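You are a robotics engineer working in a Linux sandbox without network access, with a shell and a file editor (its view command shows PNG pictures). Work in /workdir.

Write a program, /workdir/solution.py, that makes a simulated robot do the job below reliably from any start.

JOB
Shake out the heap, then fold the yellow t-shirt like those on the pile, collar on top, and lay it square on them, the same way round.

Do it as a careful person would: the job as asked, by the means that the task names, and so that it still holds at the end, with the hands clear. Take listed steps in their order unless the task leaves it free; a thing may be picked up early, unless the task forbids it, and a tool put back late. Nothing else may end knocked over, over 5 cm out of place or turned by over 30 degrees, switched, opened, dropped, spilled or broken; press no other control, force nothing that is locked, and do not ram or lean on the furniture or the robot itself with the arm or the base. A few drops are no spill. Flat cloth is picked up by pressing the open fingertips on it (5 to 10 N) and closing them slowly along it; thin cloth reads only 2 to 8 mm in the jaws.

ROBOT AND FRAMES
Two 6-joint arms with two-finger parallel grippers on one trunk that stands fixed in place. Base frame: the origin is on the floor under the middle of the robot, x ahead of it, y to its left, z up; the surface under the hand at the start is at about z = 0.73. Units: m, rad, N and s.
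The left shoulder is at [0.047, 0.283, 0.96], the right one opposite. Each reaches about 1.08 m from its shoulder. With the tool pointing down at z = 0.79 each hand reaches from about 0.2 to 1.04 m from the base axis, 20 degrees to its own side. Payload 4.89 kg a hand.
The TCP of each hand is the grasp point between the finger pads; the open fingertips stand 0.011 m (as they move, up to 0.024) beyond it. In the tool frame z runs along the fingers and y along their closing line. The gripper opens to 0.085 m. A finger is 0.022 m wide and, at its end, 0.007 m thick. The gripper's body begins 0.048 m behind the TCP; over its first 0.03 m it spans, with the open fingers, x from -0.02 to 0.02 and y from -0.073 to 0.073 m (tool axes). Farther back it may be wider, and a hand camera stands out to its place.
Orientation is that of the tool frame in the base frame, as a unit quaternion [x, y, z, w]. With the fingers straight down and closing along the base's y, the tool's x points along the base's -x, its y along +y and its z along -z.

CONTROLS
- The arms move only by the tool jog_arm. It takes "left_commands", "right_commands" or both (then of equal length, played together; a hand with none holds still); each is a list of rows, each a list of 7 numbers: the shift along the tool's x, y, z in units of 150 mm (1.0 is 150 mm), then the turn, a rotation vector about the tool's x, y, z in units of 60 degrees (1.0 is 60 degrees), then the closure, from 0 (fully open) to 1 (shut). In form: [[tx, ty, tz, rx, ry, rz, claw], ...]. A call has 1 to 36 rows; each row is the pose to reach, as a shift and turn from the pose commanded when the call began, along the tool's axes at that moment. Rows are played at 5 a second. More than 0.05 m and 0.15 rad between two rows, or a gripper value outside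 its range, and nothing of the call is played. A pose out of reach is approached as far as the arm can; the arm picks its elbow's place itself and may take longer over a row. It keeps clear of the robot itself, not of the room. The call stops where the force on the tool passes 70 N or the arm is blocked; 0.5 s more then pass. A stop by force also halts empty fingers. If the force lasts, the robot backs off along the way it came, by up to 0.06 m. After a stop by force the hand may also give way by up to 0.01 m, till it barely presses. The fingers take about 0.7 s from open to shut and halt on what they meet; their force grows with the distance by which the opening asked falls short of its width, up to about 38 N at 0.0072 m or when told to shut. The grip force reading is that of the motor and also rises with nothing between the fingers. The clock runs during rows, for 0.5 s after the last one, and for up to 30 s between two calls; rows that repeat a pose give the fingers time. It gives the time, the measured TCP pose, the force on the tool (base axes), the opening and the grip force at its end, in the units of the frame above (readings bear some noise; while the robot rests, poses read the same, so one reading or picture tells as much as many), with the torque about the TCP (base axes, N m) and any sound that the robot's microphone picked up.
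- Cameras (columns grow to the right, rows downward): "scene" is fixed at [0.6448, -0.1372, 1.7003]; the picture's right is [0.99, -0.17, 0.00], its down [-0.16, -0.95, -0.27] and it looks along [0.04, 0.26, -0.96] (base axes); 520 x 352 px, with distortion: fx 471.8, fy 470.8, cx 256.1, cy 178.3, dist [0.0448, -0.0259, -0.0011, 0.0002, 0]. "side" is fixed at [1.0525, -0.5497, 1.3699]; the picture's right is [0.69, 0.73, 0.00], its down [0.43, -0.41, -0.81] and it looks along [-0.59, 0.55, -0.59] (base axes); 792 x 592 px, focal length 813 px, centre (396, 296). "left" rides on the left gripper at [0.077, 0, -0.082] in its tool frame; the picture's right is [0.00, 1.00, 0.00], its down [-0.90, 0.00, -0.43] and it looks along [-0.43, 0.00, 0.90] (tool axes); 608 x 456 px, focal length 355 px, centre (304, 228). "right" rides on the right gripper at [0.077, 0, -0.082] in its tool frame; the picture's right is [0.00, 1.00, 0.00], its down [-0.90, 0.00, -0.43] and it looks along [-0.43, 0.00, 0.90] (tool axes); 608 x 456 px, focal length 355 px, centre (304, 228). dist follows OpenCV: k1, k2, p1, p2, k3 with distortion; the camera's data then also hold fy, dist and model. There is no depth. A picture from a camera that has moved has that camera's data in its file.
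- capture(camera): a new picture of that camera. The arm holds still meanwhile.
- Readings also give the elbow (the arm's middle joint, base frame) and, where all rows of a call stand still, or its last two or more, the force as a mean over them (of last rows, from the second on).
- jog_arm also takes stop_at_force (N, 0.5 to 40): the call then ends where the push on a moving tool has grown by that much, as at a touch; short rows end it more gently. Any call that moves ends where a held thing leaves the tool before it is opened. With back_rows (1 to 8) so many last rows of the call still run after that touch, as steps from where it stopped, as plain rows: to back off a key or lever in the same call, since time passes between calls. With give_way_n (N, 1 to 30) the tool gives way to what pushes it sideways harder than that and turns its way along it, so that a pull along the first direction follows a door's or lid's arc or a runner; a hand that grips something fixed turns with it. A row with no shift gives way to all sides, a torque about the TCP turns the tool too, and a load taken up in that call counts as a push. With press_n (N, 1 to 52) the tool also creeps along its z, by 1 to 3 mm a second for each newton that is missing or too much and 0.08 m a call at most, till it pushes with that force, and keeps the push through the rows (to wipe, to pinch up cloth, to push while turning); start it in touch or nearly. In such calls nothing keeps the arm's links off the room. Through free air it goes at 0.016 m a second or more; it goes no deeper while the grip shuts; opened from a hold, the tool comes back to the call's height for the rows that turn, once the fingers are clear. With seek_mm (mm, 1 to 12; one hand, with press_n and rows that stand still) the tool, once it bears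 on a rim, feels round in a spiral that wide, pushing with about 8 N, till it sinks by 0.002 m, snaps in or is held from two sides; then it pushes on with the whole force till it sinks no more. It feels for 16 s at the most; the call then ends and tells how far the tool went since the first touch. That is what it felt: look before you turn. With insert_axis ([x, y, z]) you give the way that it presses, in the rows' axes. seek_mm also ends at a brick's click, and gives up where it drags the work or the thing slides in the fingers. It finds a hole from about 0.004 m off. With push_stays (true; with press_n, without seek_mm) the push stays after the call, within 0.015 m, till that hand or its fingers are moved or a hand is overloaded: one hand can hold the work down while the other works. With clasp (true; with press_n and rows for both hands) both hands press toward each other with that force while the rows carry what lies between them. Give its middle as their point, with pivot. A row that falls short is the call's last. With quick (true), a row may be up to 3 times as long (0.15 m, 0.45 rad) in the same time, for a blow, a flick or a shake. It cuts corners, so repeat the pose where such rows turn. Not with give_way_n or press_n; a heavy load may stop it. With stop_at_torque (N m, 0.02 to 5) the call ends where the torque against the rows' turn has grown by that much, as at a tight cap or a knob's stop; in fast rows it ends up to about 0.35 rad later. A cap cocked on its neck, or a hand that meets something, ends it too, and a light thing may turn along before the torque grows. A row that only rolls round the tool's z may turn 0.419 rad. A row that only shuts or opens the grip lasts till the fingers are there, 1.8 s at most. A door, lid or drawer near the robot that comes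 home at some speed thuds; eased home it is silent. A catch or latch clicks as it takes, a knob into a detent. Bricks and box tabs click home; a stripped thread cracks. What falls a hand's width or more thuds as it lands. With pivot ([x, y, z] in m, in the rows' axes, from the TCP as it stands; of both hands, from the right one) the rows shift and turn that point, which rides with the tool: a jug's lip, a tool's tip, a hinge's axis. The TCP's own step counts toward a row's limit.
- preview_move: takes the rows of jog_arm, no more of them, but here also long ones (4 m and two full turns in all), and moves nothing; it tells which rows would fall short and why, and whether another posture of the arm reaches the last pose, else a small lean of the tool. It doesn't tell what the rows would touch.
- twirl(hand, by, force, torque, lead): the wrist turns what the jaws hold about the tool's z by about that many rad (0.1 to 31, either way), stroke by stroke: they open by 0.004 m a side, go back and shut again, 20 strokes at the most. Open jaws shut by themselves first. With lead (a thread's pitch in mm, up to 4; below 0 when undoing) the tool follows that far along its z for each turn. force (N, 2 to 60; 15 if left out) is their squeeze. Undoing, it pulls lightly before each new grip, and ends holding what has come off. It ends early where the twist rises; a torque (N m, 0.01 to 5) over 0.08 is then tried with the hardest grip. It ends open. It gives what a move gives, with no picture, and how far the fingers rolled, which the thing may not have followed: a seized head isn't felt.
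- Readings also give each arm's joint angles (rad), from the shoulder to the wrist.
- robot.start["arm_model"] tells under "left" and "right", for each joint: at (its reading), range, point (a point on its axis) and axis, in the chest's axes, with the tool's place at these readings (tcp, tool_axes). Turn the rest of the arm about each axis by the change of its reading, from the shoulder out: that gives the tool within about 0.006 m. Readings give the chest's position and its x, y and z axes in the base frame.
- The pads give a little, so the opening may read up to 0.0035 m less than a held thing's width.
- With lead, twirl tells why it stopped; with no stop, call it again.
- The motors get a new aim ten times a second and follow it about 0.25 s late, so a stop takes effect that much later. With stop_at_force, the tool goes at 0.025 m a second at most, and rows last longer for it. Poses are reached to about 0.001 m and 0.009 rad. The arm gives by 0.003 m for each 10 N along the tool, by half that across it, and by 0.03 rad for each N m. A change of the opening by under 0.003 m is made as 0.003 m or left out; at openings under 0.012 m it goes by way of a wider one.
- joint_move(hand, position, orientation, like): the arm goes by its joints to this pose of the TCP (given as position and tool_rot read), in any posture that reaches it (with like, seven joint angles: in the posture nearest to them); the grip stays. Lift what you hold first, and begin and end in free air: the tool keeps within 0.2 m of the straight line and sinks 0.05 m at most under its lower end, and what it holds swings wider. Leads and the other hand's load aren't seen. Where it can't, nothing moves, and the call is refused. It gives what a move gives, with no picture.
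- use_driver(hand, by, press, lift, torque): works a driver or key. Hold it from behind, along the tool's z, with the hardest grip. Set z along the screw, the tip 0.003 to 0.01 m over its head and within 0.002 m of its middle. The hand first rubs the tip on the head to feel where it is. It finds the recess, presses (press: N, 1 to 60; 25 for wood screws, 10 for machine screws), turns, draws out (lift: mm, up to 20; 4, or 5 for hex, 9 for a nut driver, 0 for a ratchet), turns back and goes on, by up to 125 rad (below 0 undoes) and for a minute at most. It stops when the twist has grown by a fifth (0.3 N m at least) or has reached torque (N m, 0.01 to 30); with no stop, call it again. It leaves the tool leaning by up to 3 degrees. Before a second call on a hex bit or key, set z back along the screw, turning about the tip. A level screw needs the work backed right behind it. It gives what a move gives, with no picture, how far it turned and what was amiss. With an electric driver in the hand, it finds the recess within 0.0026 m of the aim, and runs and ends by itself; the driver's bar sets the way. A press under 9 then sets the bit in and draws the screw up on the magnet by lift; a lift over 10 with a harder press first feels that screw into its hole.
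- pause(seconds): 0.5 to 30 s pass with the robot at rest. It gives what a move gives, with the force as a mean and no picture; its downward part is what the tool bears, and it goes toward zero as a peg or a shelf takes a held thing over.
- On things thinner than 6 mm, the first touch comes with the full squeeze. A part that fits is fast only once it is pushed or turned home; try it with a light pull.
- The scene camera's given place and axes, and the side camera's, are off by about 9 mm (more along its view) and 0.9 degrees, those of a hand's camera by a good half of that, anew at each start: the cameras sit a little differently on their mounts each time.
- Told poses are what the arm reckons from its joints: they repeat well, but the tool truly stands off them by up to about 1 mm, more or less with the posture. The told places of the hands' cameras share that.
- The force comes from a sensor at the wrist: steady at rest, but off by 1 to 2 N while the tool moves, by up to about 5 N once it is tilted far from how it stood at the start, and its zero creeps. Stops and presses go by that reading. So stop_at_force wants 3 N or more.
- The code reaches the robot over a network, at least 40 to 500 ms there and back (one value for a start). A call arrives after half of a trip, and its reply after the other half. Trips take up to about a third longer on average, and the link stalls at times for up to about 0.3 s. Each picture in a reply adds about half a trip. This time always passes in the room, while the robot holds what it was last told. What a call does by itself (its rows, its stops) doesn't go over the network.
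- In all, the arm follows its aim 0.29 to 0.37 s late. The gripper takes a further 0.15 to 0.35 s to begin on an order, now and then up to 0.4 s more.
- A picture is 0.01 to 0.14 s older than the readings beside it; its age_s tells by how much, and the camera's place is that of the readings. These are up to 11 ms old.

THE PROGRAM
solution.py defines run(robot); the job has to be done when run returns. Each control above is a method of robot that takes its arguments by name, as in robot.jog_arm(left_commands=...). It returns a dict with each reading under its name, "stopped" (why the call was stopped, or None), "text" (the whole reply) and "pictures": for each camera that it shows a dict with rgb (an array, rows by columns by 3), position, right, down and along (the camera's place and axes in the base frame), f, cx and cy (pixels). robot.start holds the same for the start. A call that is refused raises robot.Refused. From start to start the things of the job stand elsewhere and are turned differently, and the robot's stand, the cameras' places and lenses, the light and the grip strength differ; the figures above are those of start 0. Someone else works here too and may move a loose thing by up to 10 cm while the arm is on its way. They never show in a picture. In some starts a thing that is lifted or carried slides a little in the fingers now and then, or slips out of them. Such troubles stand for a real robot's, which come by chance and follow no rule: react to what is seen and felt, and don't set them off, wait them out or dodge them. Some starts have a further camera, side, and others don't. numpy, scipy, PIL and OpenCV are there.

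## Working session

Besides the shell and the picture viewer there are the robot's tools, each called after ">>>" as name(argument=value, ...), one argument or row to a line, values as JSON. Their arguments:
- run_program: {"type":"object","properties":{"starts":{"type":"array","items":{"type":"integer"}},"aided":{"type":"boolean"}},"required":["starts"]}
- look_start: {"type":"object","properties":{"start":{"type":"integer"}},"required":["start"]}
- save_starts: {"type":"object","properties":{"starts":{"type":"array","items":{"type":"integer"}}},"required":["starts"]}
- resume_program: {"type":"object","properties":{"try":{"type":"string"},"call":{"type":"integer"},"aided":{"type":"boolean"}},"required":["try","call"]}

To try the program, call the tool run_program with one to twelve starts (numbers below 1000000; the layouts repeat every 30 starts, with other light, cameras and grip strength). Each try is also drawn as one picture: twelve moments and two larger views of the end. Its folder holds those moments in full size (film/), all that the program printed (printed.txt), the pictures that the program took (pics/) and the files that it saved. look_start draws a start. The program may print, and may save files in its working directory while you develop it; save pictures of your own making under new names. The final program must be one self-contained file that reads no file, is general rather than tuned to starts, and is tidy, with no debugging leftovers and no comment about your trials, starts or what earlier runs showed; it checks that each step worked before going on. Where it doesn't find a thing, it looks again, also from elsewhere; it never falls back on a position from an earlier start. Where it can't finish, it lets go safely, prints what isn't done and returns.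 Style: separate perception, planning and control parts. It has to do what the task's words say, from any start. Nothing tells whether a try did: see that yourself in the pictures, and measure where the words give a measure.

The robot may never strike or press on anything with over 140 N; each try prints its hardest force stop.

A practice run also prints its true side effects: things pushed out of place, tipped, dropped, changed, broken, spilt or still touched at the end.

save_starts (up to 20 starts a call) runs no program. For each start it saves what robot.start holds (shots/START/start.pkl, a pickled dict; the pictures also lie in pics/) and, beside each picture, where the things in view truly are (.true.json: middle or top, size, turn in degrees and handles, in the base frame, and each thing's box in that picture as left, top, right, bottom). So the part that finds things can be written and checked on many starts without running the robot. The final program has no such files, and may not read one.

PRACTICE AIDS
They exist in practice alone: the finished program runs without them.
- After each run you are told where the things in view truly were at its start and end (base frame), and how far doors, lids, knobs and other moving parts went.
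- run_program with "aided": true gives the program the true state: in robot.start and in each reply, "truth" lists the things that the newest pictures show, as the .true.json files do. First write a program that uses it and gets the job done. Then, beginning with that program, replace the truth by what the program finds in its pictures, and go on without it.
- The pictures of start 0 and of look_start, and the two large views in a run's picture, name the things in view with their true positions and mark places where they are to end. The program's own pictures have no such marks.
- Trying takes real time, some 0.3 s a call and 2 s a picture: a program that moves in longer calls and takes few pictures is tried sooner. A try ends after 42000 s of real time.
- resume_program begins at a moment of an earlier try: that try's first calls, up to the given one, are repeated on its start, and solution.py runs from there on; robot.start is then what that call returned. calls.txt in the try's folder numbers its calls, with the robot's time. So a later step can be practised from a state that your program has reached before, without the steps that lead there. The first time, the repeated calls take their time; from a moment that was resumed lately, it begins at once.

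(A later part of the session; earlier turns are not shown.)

>>> run_program(
  starts=[9007,9026,9027,9004,9010,9019,9024,9000,9016,9018,9022,9023],
)

```text
start 9007: the program ran to its end; ended at 168 s after 68 calls; force stops 0; side effects: none; picture: runs/038_start9007/film.png
truly, at the start (base frame, m): yellow t-shirt middle [0.754, 0.187, 0.762], its own corners (two of the hem, then the upper outer ends) [[0.676, 0.172, 0.731], [0.747, 0.189, 0.731], [0.816, 0.095, 0.731], [0.689, 0.256, 0.731]], the middle of its top edge [0.84, 0.175, 0.735], 20% lying open
truly, at the end (base frame, m): yellow t-shirt middle [0.631, -0.362, 0.795], its own corners (two of the hem, then the upper outer ends) [[0.692, -0.336, 0.796], [0.68, -0.406, 0.793], [0.607, -0.373, 0.793], [0.676, -0.318, 0.801]], the middle of its top edge [0.722, -0.416, 0.781], 26% lying open; folded yellow t-shirt middle [0.633, -0.364, 0.769], turned -104.0 degrees; folded yellow t-shirt middle [0.64, -0.36, 0.748], turned -107.0 degrees; pile board middle [0.639, -0.361, 0.734], turned -105.0 degrees
The shirt lies folded on the pile.

start 9026: the program ran to its end; ended at 181 s after 68 calls; force stops 0; side effects: none; picture: runs/038_start9026/film.png
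truly, at the start (base frame, m): yellow t-shirt middle [0.611, -0.135, 0.762], its own corners (two of the hem, then the upper outer ends) [[0.538, -0.166, 0.731], [0.603, -0.134, 0.731], [0.69, -0.211, 0.731], [0.533, -0.081, 0.731]], the middle of its top edge [0.697, -0.128, 0.735], 21% lying open; red tape gun middle [0.656, 0.324, 0.759], turned 10.0 degrees
truly, at the end (base frame, m): yellow t-shirt middle [0.605, -0.78, 0.793], its own corners (two of the hem, then the upper outer ends) [[0.679, -0.752, 0.795], [0.677, -0.821, 0.798], [0.6, -0.826, 0.788], [0.625, -0.81, 0.799]], the middle of its top edge [0.706, -0.809, 0.782], 26% lying open; red tape gun middle [0.656, 0.324, 0.759], turned 10.0 degrees; folded yellow t-shirt middle [0.612, -0.782, 0.769], turned -103.0 degrees; pile board middle [0.618, -0.779, 0.734], turned -104.0 degrees
The shirt lies folded on the pile.

start 9027: the program ran to its end; ended at 174 s after 67 calls; force stops 0; side effects: none; picture: runs/038_start9027/film.png
truly, at the start (base frame, m): yellow t-shirt middle [0.643, -0.034, 0.762], its own corners (two of the hem, then the upper outer ends) [[0.567, -0.011, 0.731], [0.638, -0.028, 0.731], [0.655, -0.144, 0.731], [0.618, 0.057, 0.731]], the middle of its top edge [0.714, -0.084, 0.735], 20% lying open; red tape gun middle [0.656, 0.424, 0.759], turned 10.0 degrees
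truly, at the end (base frame, m): yellow t-shirt middle [0.566, -0.742, 0.793], its own corners (two of the hem, then the upper outer ends) [[0.616, -0.676, 0.797], [0.628, -0.744, 0.793], [0.588, -0.77, 0.793], [0.599, -0.757, 0.809]], the middle of its top edge [0.668, -0.702, 0.781], 27% lying open; folded yellow t-shirt middle [0.566, -0.733, 0.769], turned -66.0 degrees; red tape gun middle [0.656, 0.424, 0.759], turned 10.0 degrees; folded yellow t-shirt middle [0.569, -0.725, 0.748], turned -69.0 degrees; pile board middle [0.569, -0.726, 0.734], turned -68.0 degrees
Not done: laying it square on the pile; a corner lies 0.025 m off the pile's.

start 9004: the program ran to its end; ended at 171 s after 67 calls; force stops 0; side effects: none; picture: runs/038_start9004/film.png
truly, at the start (base frame, m): yellow t-shirt middle [0.733, -0.035, 0.762], its own corners (two of the hem, then the upper outer ends) [[0.654, -0.03, 0.731], [0.727, -0.031, 0.731], [0.771, -0.139, 0.731], [0.688, 0.048, 0.731]], the middle of its top edge [0.814, -0.067, 0.735], 21% lying open; red tape gun middle [0.756, 0.424, 0.759], turned 10.0 degrees
truly, at the end (base frame, m): yellow t-shirt middle [0.619, -0.648, 0.795], its own corners (two of the hem, then the upper outer ends) [[0.662, -0.583, 0.788], [0.687, -0.658, 0.797], [0.639, -0.703, 0.798], [0.652, -0.649, 0.803]], the middle of its top edge [0.716, -0.606, 0.781], 27% lying open; folded yellow t-shirt middle [0.624, -0.649, 0.769], turned -71.0 degrees; folded yellow t-shirt middle [0.627, -0.641, 0.748], turned -74.0 degrees; pile board middle [0.627, -0.643, 0.734], turned -72.0 degrees; red tape gun middle [0.756, 0.424, 0.759], turned 10.0 degrees
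The shirt lies folded on the pile.

start 9010: the program ran to its end; ended at 157 s after 67 calls; force stops 0; side effects: none; picture: runs/038_start9010/film.png
truly, at the start (base frame, m): yellow t-shirt middle [0.787, -0.049, 0.762], its own corners (two of the hem, then the upper outer ends) [[0.709, -0.036, 0.731], [0.781, -0.043, 0.731], [0.814, -0.156, 0.731], [0.75, 0.038, 0.731]], the middle of its top edge [0.864, -0.089, 0.735], 21% lying open; red tape gun middle [0.756, 0.424, 0.759], turned 10.0 degrees
truly, at the end (base frame, m): yellow t-shirt middle [0.6, -0.594, 0.794], its own corners (two of the hem, then the upper outer ends) [[0.662, -0.545, 0.796], [0.661, -0.617, 0.799], [0.612, -0.572, 0.787], [0.628, -0.592, 0.808]], the middle of its top edge [0.705, -0.549, 0.781], 28% lying open; folded yellow t-shirt middle [0.605, -0.593, 0.769], turned -70.0 degrees; folded yellow t-shirt middle [0.608, -0.585, 0.748], turned -72.0 degrees; pile board middle [0.608, -0.587, 0.734], turned -71.0 degrees; red tape gun middle [0.756, 0.424, 0.759], turned 10.0 degrees
The shirt lies folded on the pile.

start 9019: the program ran to its end; ended at 194 s after 67 calls; force stops 0; side effects: none; picture: runs/038_start9019/film.png
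truly, at the start (base frame, m): yellow t-shirt middle [0.645, -0.088, 0.762], its own corners (two of the hem, then the upper outer ends) [[0.568, -0.108, 0.731], [0.638, -0.086, 0.731], [0.712, -0.176, 0.731], [0.577, -0.023, 0.731]], the middle of its top edge [0.732, -0.095, 0.735], 20% lying open; red tape gun middle [0.606, 0.374, 0.759], turned 10.0 degrees; folded yellow t-shirt middle [0.469, -0.641, 0.769], turned -69.0 degrees; folded yellow t-shirt middle [0.472, -0.633, 0.748], turned -71.0 degrees; pile board middle [0.472, -0.635, 0.734], turned -70.0 degrees
truly, at the end (base frame, m): yellow t-shirt middle [0.469, -0.643, 0.794], its own corners (two of the hem, then the upper outer ends) [[0.506, -0.585, 0.792], [0.533, -0.641, 0.794], [0.491, -0.673, 0.794], [0.455, -0.625, 0.802]], the middle of its top edge [0.573, -0.602, 0.78], 27% lying open; red tape gun middle [0.606, 0.374, 0.759], turned 10.0 degrees; folded yellow t-shirt middle [0.469, -0.641, 0.769], turned -69.0 degrees; folded yellow t-shirt middle [0.472, -0.633, 0.748], turned -71.0 degrees; pile board middle [0.472, -0.635, 0.734], turned -70.0 degrees
The shirt lies folded on the pile.

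start 9024: the program ran to its end; ended at 181 s after 67 calls; force stops 0; side effects: none; picture: runs/038_start9024/film.png
truly, at the start (base frame, m): yellow t-shirt middle [0.6, -0.017, 0.762], its own corners (two of the hem, then the upper outer ends) [[0.526, 0.011, 0.731], [0.596, -0.01, 0.731], [0.606, -0.127, 0.731], [0.581, 0.076, 0.731]], the middle of its top edge [0.668, -0.07, 0.735], 20% lying open; red tape gun middle [0.606, 0.474, 0.759], turned 10.0 degrees
truly, at the end (base frame, m): yellow t-shirt middle [0.533, -0.574, 0.794], its own corners (two of the hem, then the upper outer ends) [[0.577, -0.516, 0.791], [0.597, -0.585, 0.798], [0.548, -0.639, 0.796], [0.563, -0.583, 0.807]], the middle of its top edge [0.641, -0.54, 0.782], 29% lying open; folded yellow t-shirt middle [0.535, -0.569, 0.769], turned -72.0 degrees; red tape gun middle [0.606, 0.474, 0.759], turned 10.0 degrees; pile board middle [0.538, -0.563, 0.734], turned -73.0 degrees
The shirt lies folded on the pile.

start 9000: the program ran to its end; ended at 164 s after 67 calls; force stops 0; side effects: none; picture: runs/038_start9000/film.png
truly, at the start (base frame, m): yellow t-shirt middle [0.791, -0.098, 0.762], its own corners (two of the hem, then the upper outer ends) [[0.716, -0.074, 0.731], [0.786, -0.092, 0.731], [0.801, -0.208, 0.731], [0.769, -0.007, 0.731]], the middle of its top edge [0.861, -0.15, 0.735], 20% lying open
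truly, at the end (base frame, m): yellow t-shirt middle [0.675, -0.759, 0.793], its own corners (two of the hem, then the upper outer ends) [[0.695, -0.693, 0.793], [0.742, -0.774, 0.798], [0.701, -0.696, 0.796], [0.678, -0.772, 0.793]], the middle of its top edge [0.776, -0.719, 0.781], 26% lying open; folded yellow t-shirt middle [0.685, -0.762, 0.769], turned -77.0 degrees; folded yellow t-shirt middle [0.689, -0.755, 0.748], turned -80.0 degrees; pile board middle [0.689, -0.756, 0.734], turned -79.0 degrees; red tape gun middle [0.756, 0.374, 0.759], turned 10.0 degrees
The shirt lies folded on the pile.

start 9016: the program ran to its end; ended at 174 s after 67 calls; force stops 0; side effects: none; picture: runs/038_start9016/film.png
truly, at the start (base frame, m): yellow t-shirt middle [0.736, -0.216, 0.762], its own corners (two of the hem, then the upper outer ends) [[0.659, -0.199, 0.731], [0.731, -0.21, 0.731], [0.757, -0.324, 0.731], [0.704, -0.127, 0.731]], the middle of its top edge [0.811, -0.26, 0.735], 21% lying open; red tape gun middle [0.756, 0.224, 0.759], turned 10.0 degrees
truly, at the end (base frame, m): yellow t-shirt middle [0.688, -0.88, 0.794], its own corners (two of the hem, then the upper outer ends) [[0.757, -0.847, 0.788], [0.749, -0.904, 0.795], [0.693, -0.876, 0.784], [0.717, -0.86, 0.799]], the middle of its top edge [0.798, -0.861, 0.781], 26% lying open; folded yellow t-shirt middle [0.696, -0.885, 0.769], turned -76.0 degrees; pile board middle [0.7, -0.879, 0.734], turned -77.0 degrees; red tape gun middle [0.756, 0.224, 0.759], turned 10.0 degrees
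The shirt lies folded on the pile.

start 9018: the program ran to its end; ended at 173 s after 68 calls; force stops 0; side effects: none; picture: runs/038_start9018/film.png
truly, at the start (base frame, m): yellow t-shirt middle [0.702, -0.226, 0.762], its own corners (two of the hem, then the upper outer ends) [[0.623, -0.227, 0.731], [0.696, -0.221, 0.731], [0.748, -0.326, 0.731], [0.651, -0.146, 0.731]], the middle of its top edge [0.785, -0.251, 0.735], 21% lying open; red tape gun middle [0.656, 0.224, 0.759], turned 10.0 degrees; folded yellow t-shirt middle [0.594, -0.812, 0.769], turned -104.0 degrees
truly, at the end (base frame, m): yellow t-shirt middle [0.589, -0.807, 0.794], its own corners (two of the hem, then the upper outer ends) [[0.682, -0.791, 0.789], [0.655, -0.867, 0.798], [0.569, -0.836, 0.79], [0.604, -0.779, 0.798]], the middle of its top edge [0.693, -0.839, 0.781], 27% lying open; red tape gun middle [0.656, 0.224, 0.759], turned 10.0 degrees; folded yellow t-shirt middle [0.593, -0.812, 0.769], turned -104.0 degrees; folded yellow t-shirt middle [0.6, -0.807, 0.748], turned -106.0 degrees; pile board middle [0.6, -0.809, 0.734], turned -105.0 degrees
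The shirt lies folded on the pile.

start 9022: the program ran to its end; ended at 176 s after 67 calls; force stops 0; side effects: none; picture: runs/038_start9022/film.png
truly, at the start (base frame, m): yellow t-shirt middle [0.689, -0.05, 0.762], its own corners (two of the hem, then the upper outer ends) [[0.612, -0.07, 0.731], [0.682, -0.048, 0.731], [0.757, -0.137, 0.731], [0.62, 0.014, 0.731]], the middle of its top edge [0.776, -0.055, 0.735], 21% lying open; red tape gun middle [0.606, 0.374, 0.759], turned 10.0 degrees
truly, at the end (base frame, m): yellow t-shirt middle [0.423, -0.688, 0.794], its own corners (two of the hem, then the upper outer ends) [[0.501, -0.645, 0.789], [0.473, -0.721, 0.796], [0.453, -0.66, 0.798], [0.45, -0.711, 0.804]], the middle of its top edge [0.539, -0.695, 0.781], 27% lying open; red tape gun middle [0.606, 0.374, 0.759], turned 10.0 degrees; folded yellow t-shirt middle [0.43, -0.689, 0.769], turned -88.0 degrees; folded yellow t-shirt middle [0.436, -0.682, 0.748], turned -91.0 degrees; pile board middle [0.435, -0.684, 0.734], turned -90.0 degrees
The shirt lies folded on the pile.

start 9023: the program ran to its end; ended at 171 s after 67 calls; force stops 0; side effects: none; picture: runs/038_start9023/film.png
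truly, at the start (base frame, m): yellow t-shirt middle [0.759, 0.259, 0.762], its own corners (two of the hem, then the upper outer ends) [[0.681, 0.267, 0.731], [0.753, 0.264, 0.731], [0.793, 0.153, 0.731], [0.718, 0.343, 0.731]], the middle of its top edge [0.838, 0.223, 0.735], 21% lying open; red tape gun middle [0.706, 0.674, 0.759], turned 10.0 degrees
truly, at the end (base frame, m): yellow t-shirt middle [0.647, -0.403, 0.795], its own corners (two of the hem, then the upper outer ends) [[0.714, -0.389, 0.8], [0.699, -0.444, 0.794], [0.651, -0.456, 0.789], [0.649, -0.357, 0.791]], the middle of its top edge [0.758, -0.408, 0.781], 26% lying open; folded yellow t-shirt middle [0.652, -0.401, 0.769], turned -92.0 degrees; folded yellow t-shirt middle [0.658, -0.395, 0.748], turned -94.0 degrees; pile board middle [0.658, -0.397, 0.734], turned -93.0 degrees
The shirt lies folded on the pile.
```

```bash
cd /workdir; python3 tmp/judge.py 38; python3 tmp/tw2.py 38
```

```text
9000 size 221 x 191 | past the edges: collar  -4 left   7 crease  -3 right  -5 | turn  5 | past own sides  6 fill 0.90 | dot [-16.   4.] | 26 pics The shirt lies folded on the pile.
9004 size 224 x 199 | past the edges: collar   1 left  11 crease  -6 right  -1 | turn  3 | past own sides  4 fill 0.91 | dot [-18.  -2.] | 26 pics The shirt lies folded on the pile.
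9007 size 225 x 196 | past the edges: collar   1 left   7 crease  -5 right   1 | turn  2 | past own sides 10 fill 0.89 | dot [-13. -22.] | 26 pics The shirt lies folded on the pile.
9010 size 234 x 201 | past the edges: collar   5 left   8 crease   0 right   4 | turn  1 | past own sides  7 fill 0.88 | dot [-11.   1.] | 26 pics The shirt lies folded on the pile.
9016 size 227 x 187 | past the edges: collar   1 left   5 crease  -3 right  -7 | turn  1 | past own sides  5 fill 0.91 | dot [-16.   1.] | 26 pics The shirt lies folded on the pile.
9018 size 228 x 188 | past the edges: collar   6 left   2 crease  -7 right  -4 | turn  2 | past own sides  9 fill 0.91 | dot [-14.  -6.] | 26 pics The shirt lies folded on the pile.
9019 size 236 x 184 | past the edges: collar  12 left  -7 crease  -5 right   2 | turn -1 | past own sides 10 fill 0.89 | dot [-9. -6.] | 26 pics The shirt lies folded on the pile.
9022 size 228 x 189 | past the edges: collar   2 left   1 crease  -3 right  -1 | turn  1 | past own sides  6 fill 0.93 | dot [-14.  -9.] | 26 pics The shirt lies folded on the pile.
9023 size 234 x 183 | past the edges: collar   7 left  -5 crease  -2 right  -1 | turn -1 | past own sides  8 fill 0.90 | dot [-13.  -3.] | 26 pics The shirt lies folded on the pile.
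9024 size 230 x 195 | past the edges: collar   7 left  -1 crease  -6 right   7 | turn  0 | past own sides  7 fill 0.91 | dot [-7. -5.] | 26 pics The shirt lies folded on the pile.
9026 size 234 x 202 | past the edges: collar   5 left  10 crease  -0 right   3 | turn  5 | past own sides 11 fill 0.89 | dot [-20.  -6.] | 26 pics The shirt lies folded on the pile.
9027 size 225 x 193 | past the edges: collar   1 left  -7 crease  -4 right  11 | turn -1 | past own sides  5 fill 0.91 | dot [-11.  -9.] | 26 pics Not done: laying it square on the pile; a corner lies 0.025 m off the pile's.
9000   207   164   -12   -12    -0    63   -81   -70     2    -0     3    -1    -3     7    15     2 False
9004   213   188    -9   -13     8    67   -84   -83    -2     2     5    -5    -1     8    19     3 False
9007   216   178   -17   -18    -1    54   -86   -76     3    -1     2    -1    -6     4    14     2 False
9010   227   188   -16    -3     5    65   -91   -83     2    -1     3     2    -6     1     8    -0 False
9016   221   168   -13   -14    -9    62   -89   -70     5    -5    -1    -2    -0     1     3    -5 False
9018   215   179   -15   -14    -0    62   -85   -77     2     0     3     2    -4     4    12     1 False
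9019   218   171   -14   -16    -8    60   -88   -72     6    -5    -1    10   -13    -2    17    -4 False
9022   218   177   -16   -16    -7    61   -88   -75     4    -3     0    -3    -9     1    11    -4 False
9023   223   178   -14    -9    -8    57   -90   -75     6    -5    -1     1   -12    -2    15     2 False
9024   221   188   -12   -10    -4    62   -88   -81     5    -3     0     5    -8    -2    12    -0 False
9026   213   175   -15   -15     3    61   -84   -75     1     0     4    -2    -4     2     8    -5 False
9027   217   178   -14   -11   -11    62   -88   -75     6    -7    -2     3   -16    -5    25    -1 False
       len   wid  corner    ang4  togo   gripend   plan centre turn | end centre turn  off printturn
[217.4 177.7 -14.  -12.5  -2.8  61.3 -86.7 -76.    3.3  -2.3   1.2   0.7
  -6.8   1.4  13.3  -0.7]
[5.1 7.3 2.1 3.9 5.7 3.1 2.8 4.3 2.3 2.6 2.3 3.8 4.6 3.7 5.5 2.8]Traceback (most recent call last):
  File "/workdir/tmp/tw2.py", line 23, in <module>
    save('/workdir/tmp/a.png',tile(ims,4))
                              ~~~~^^^^^^^
  File "<string>", line 15, in tile
ValueError: max() iterable argument is empty
```

View /workdir/tmp/j.png

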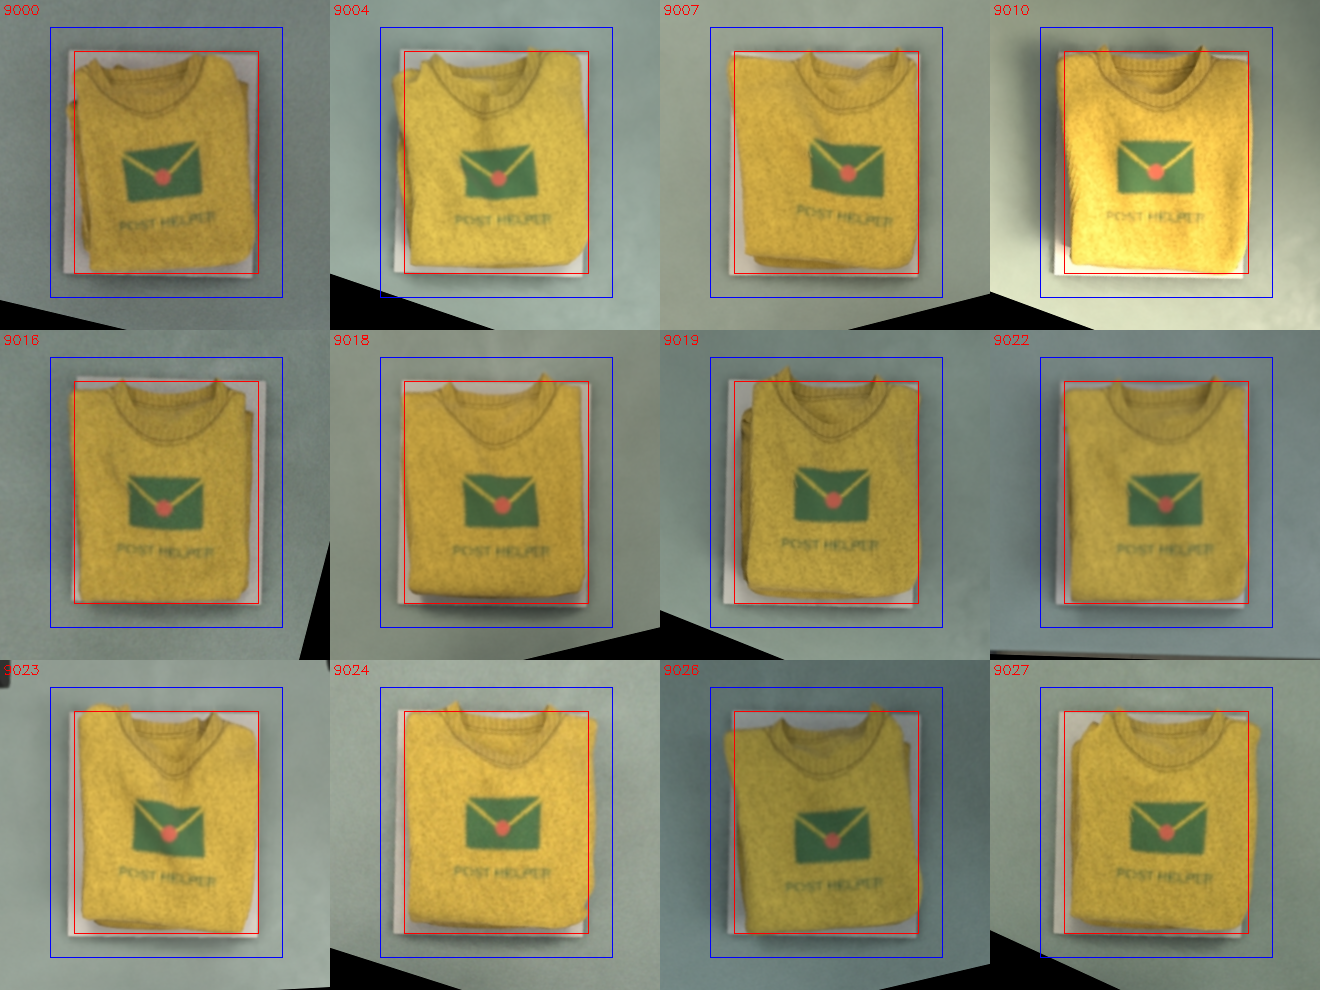

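```bash
cd /workdir; python3 tmp/strips.py 9007,9000 38 | cut -c1-120; for n in 35 36 37 38; do python3 tmp/judge.py $n > tmp/judge$n.txt; done; python3 - <<'EOF'
import re,numpy as np
for name,ns in (('035',(35,36)),('037',(37,)),('038',(38,))):
    A=np.array([[float(x) for x in re.findall(r'-?\d+\.?\d*',l.split(' pics')[0])] for n in ns for l in open(f'/workdir/tmp/judge{n}.txt')])
    print(name,len(A),'worst edge mean %.1f max %.0f'%(abs(A[:,3:7]).max(1).mean(),abs(A[:,3:7]).max()),'| turn rms %.1f'%np.sqrt((A[:,7]**2).mean()),'| past own %.1f max %.0f'%(A[:,8].mean(),A[:,8].max()),'| fill %.3f min %.2f'%(A[:,9].mean(),A[:,9].min()),'| dot across mean %.1f max %.0f'%(A[:,11].mean(),abs(A[:,11]).max()),'along %.1f'%A[:,10].mean())
EOF
```

```text
9000 reach 51 31 moved -80 near [78, 82, 82, 80, 81, 79] | width [161, 164, 166, 164, 166, 163]
9004 reach 74 62 moved  -3 near [84, 87, 89, 90, 93, 90] | width [162, 172, 176, 180, 182, 174]
9007 reach 49 65 moved -69 near [84, 94, 99, 107, 114, 120] | width [161, 175, 175, 183, 191, 193]
9010 reach 53 60 moved  -5 near [82, 83, 84, 84, 88, 85] | width [158, 174, 178, 178, 182, 180]
9016 reach 46 51 moved -81 near [75, 79, 86, 89, 94, 94] | width [151, 168, 170, 170, 175, 173]
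9018 reach 41 67 moved  -2 near [84, 89, 86, 86, 89, 87] | width [168, 179, 177, 175, 179, 175]
9019 reach 51 67 moved  -2 near [81, 86, 86, 87, 89, 88] | width [159, 170, 172, 173, 177, 174]
9022 reach 72 64 moved  -3 near [89, 88, 87, 87, 88, 87] | width [166, 172, 174, 174, 176, 173]
9023 reach 43 44 moved  -3 near [78, 81, 83, 83, 84, 85] | width [160, 168, 170, 170, 174, 172]
9024 reach 75 54 moved  -5 near [82, 89, 90, 88, 90, 90] | width [154, 173, 179, 179, 183, 182]
9026 reach 73 52 moved  -2 near [80, 87, 90, 90, 94, 95] | width [166, 177, 176, 171, 175, 175]
9027 reach 76 52 moved  -2 near [85, 90, 92, 89, 92, 89] | width [165, 176, 180, 178, 182, 177]
035 24 worst edge mean 7.3 max 13 | turn rms 1.5 | past own 6.0 max 8 | fill 0.907 min 0.88 | dot across mean -6.1 max 16 along -8.5
037 12 worst edge mean 8.8 max 20 | turn rms 2.9 | past own 6.5 max 9 | fill 0.902 min 0.83 | dot across mean -4.0 max 11 along -9.0
038 12 worst edge mean 8.1 max 12 | turn rms 2.5 | past own 7.3 max 11 | fill 0.903 min 0.88 | dot across mean -5.2 max 22 along -13.5
```

View /workdir/tmp/a.png

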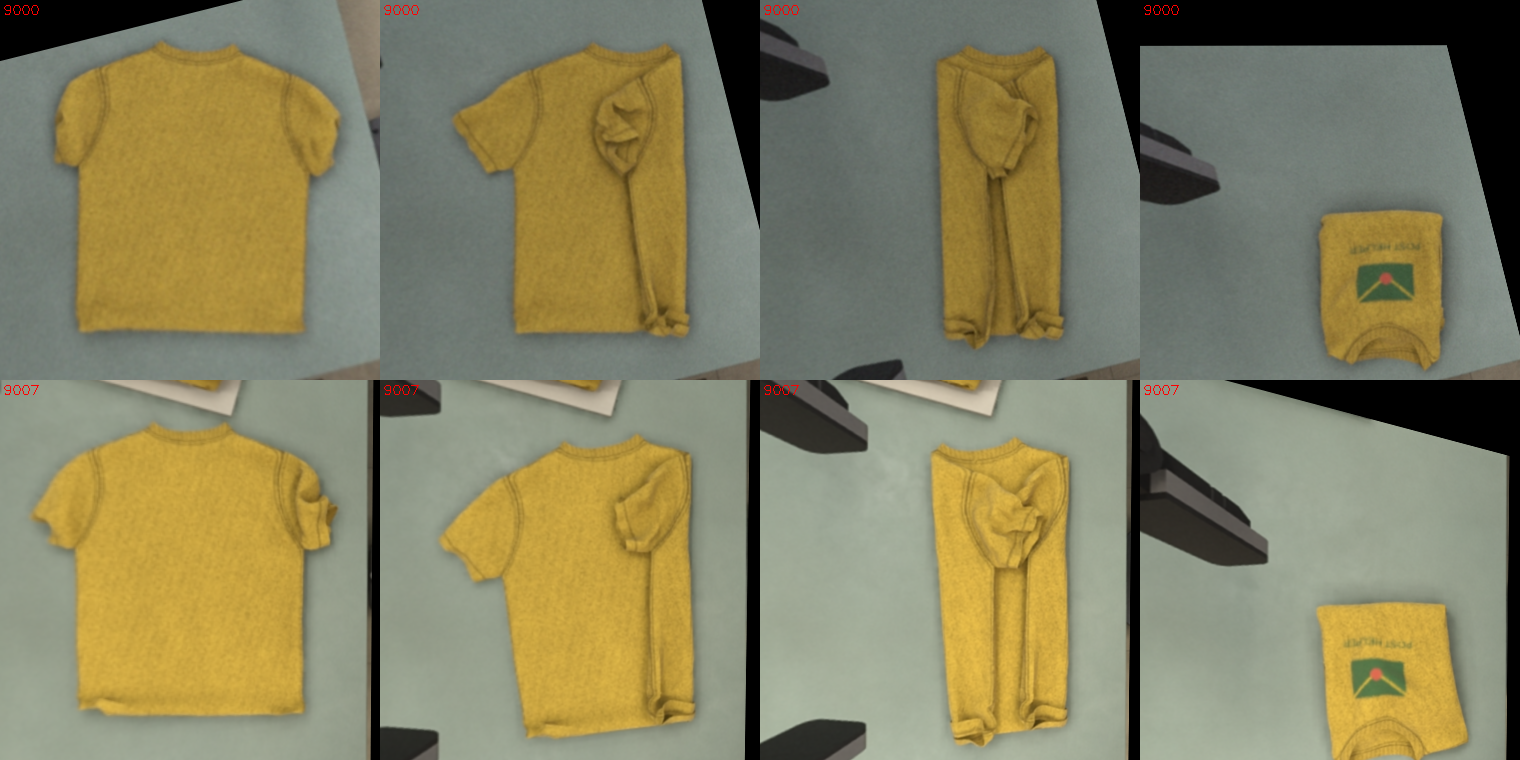

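```bash
cd /workdir && cp tmp/sol035.py solution.py && rm -rf src && cp -r src035 src && cat tools/build.sh && wc solution.py && ls && cat tmp/judge.py
```

```text
cd /workdir; cat src/a_geom.py src/b_see.py src/b_see2.py src/c_arm.py src/d_plan.py src/e_control.py src/f_job.py "$@" > solution.py
 1327  8162 65415 solution.py
dev
old
pics
runs
shots
solution.py
src
src013
src014
src015
src016
src017
src020
src021
src022
src024
src027
src035
src037
src038
start0
tmp
tools
exec(open('/workdir/tools/dl.py').read())
CAM=np.array([[0,1,0],[-0.9023,0,-0.4311],[-0.4311,0,0.9023]])
def load(f):
    p=loadpic(f); A=np.array([p['right'],p['down'],p['along']]); rot=A.T@CAM
    p['tool']=(p['position']-rot@vec(0.077,0,-0.082),rot); p['opening']=0.085; return p
ims=[]; ends=[]
for r in runs(int(sys.argv[1])):
    s=r.split('start')[1]
    F=[f for f in sorted(glob.glob(r+'/pics/*_right.png')) if not os.path.basename(f).startswith('000')]
    V=[View(load(f)) for f in F[:10]]
    k=next(i for i,v in enumerate(V) if v.position[2]<1.29)
    b=[b for b in yellow_blobs([V[k-1]],Chart((0.7,-0.3),0.85,0.004),0.03) if b.fill>0.84 and 0.025<b.area<0.055 and b.centre[1]<-0.25][0]
    views=V[k:k+4]+[V[k-1]]; m,h,mis=calibrate(views,b.centre,0.04); P=pile_top(views,b.centre,h)
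    B=Box(P.at(0.003,-0.001),P.axis,(0.229,0.189))
    v=View(load(F[int(sys.argv[2]) if len(sys.argv)>2 else -1]),m); size=330; ch=Chart(P.centre,0.17,0.34/size,P.axis)
    im=up(v.flat(v.rgb,ch,0.058))[:size,:size].copy(); poly(im,ch,B.corners(),(255,0,0)); poly(im,ch,B.corners(0.025),(0,0,255)); ims.append(label(im,s))
    blob=blob_near([v],P.centre,0.058,0.25,0.001)
    if blob is None or P.distance(blob.centre)>0: print(s,'not on the pile'); continue
    loc=B.local(blob.rim); lo,hi=loc.min(0),loc.max(0); half=vec(B.length,B.width)/2
    K=straight_sides(blob.rim,P.axis); pr=chest_print(v,P.centre,P.axis,0.07)
    print(s,'size %3.0f x %3.0f'%tuple(1000*(hi-lo)),'| past the edges: collar %3.0f left %3.0f crease %3.0f right %3.0f'%(*(1000*(hi-half)),*(1000*(-lo-half))),
          '| turn %2.0f'%math.degrees(wrap(heading(K.axis)-heading(P.axis))),'| past own sides %2.0f'%(1000*K.distance(blob.rim).max()),'fill %.2f'%blob.fill,
          '| dot',pr and (1000*B.local(pr[1])).round(),'|',len(F),'pics',open(r+'/printed.txt').read().strip().replace('\n',' / ')[:90])
save('/workdir/tmp/j.png',tile(ims,4))
```

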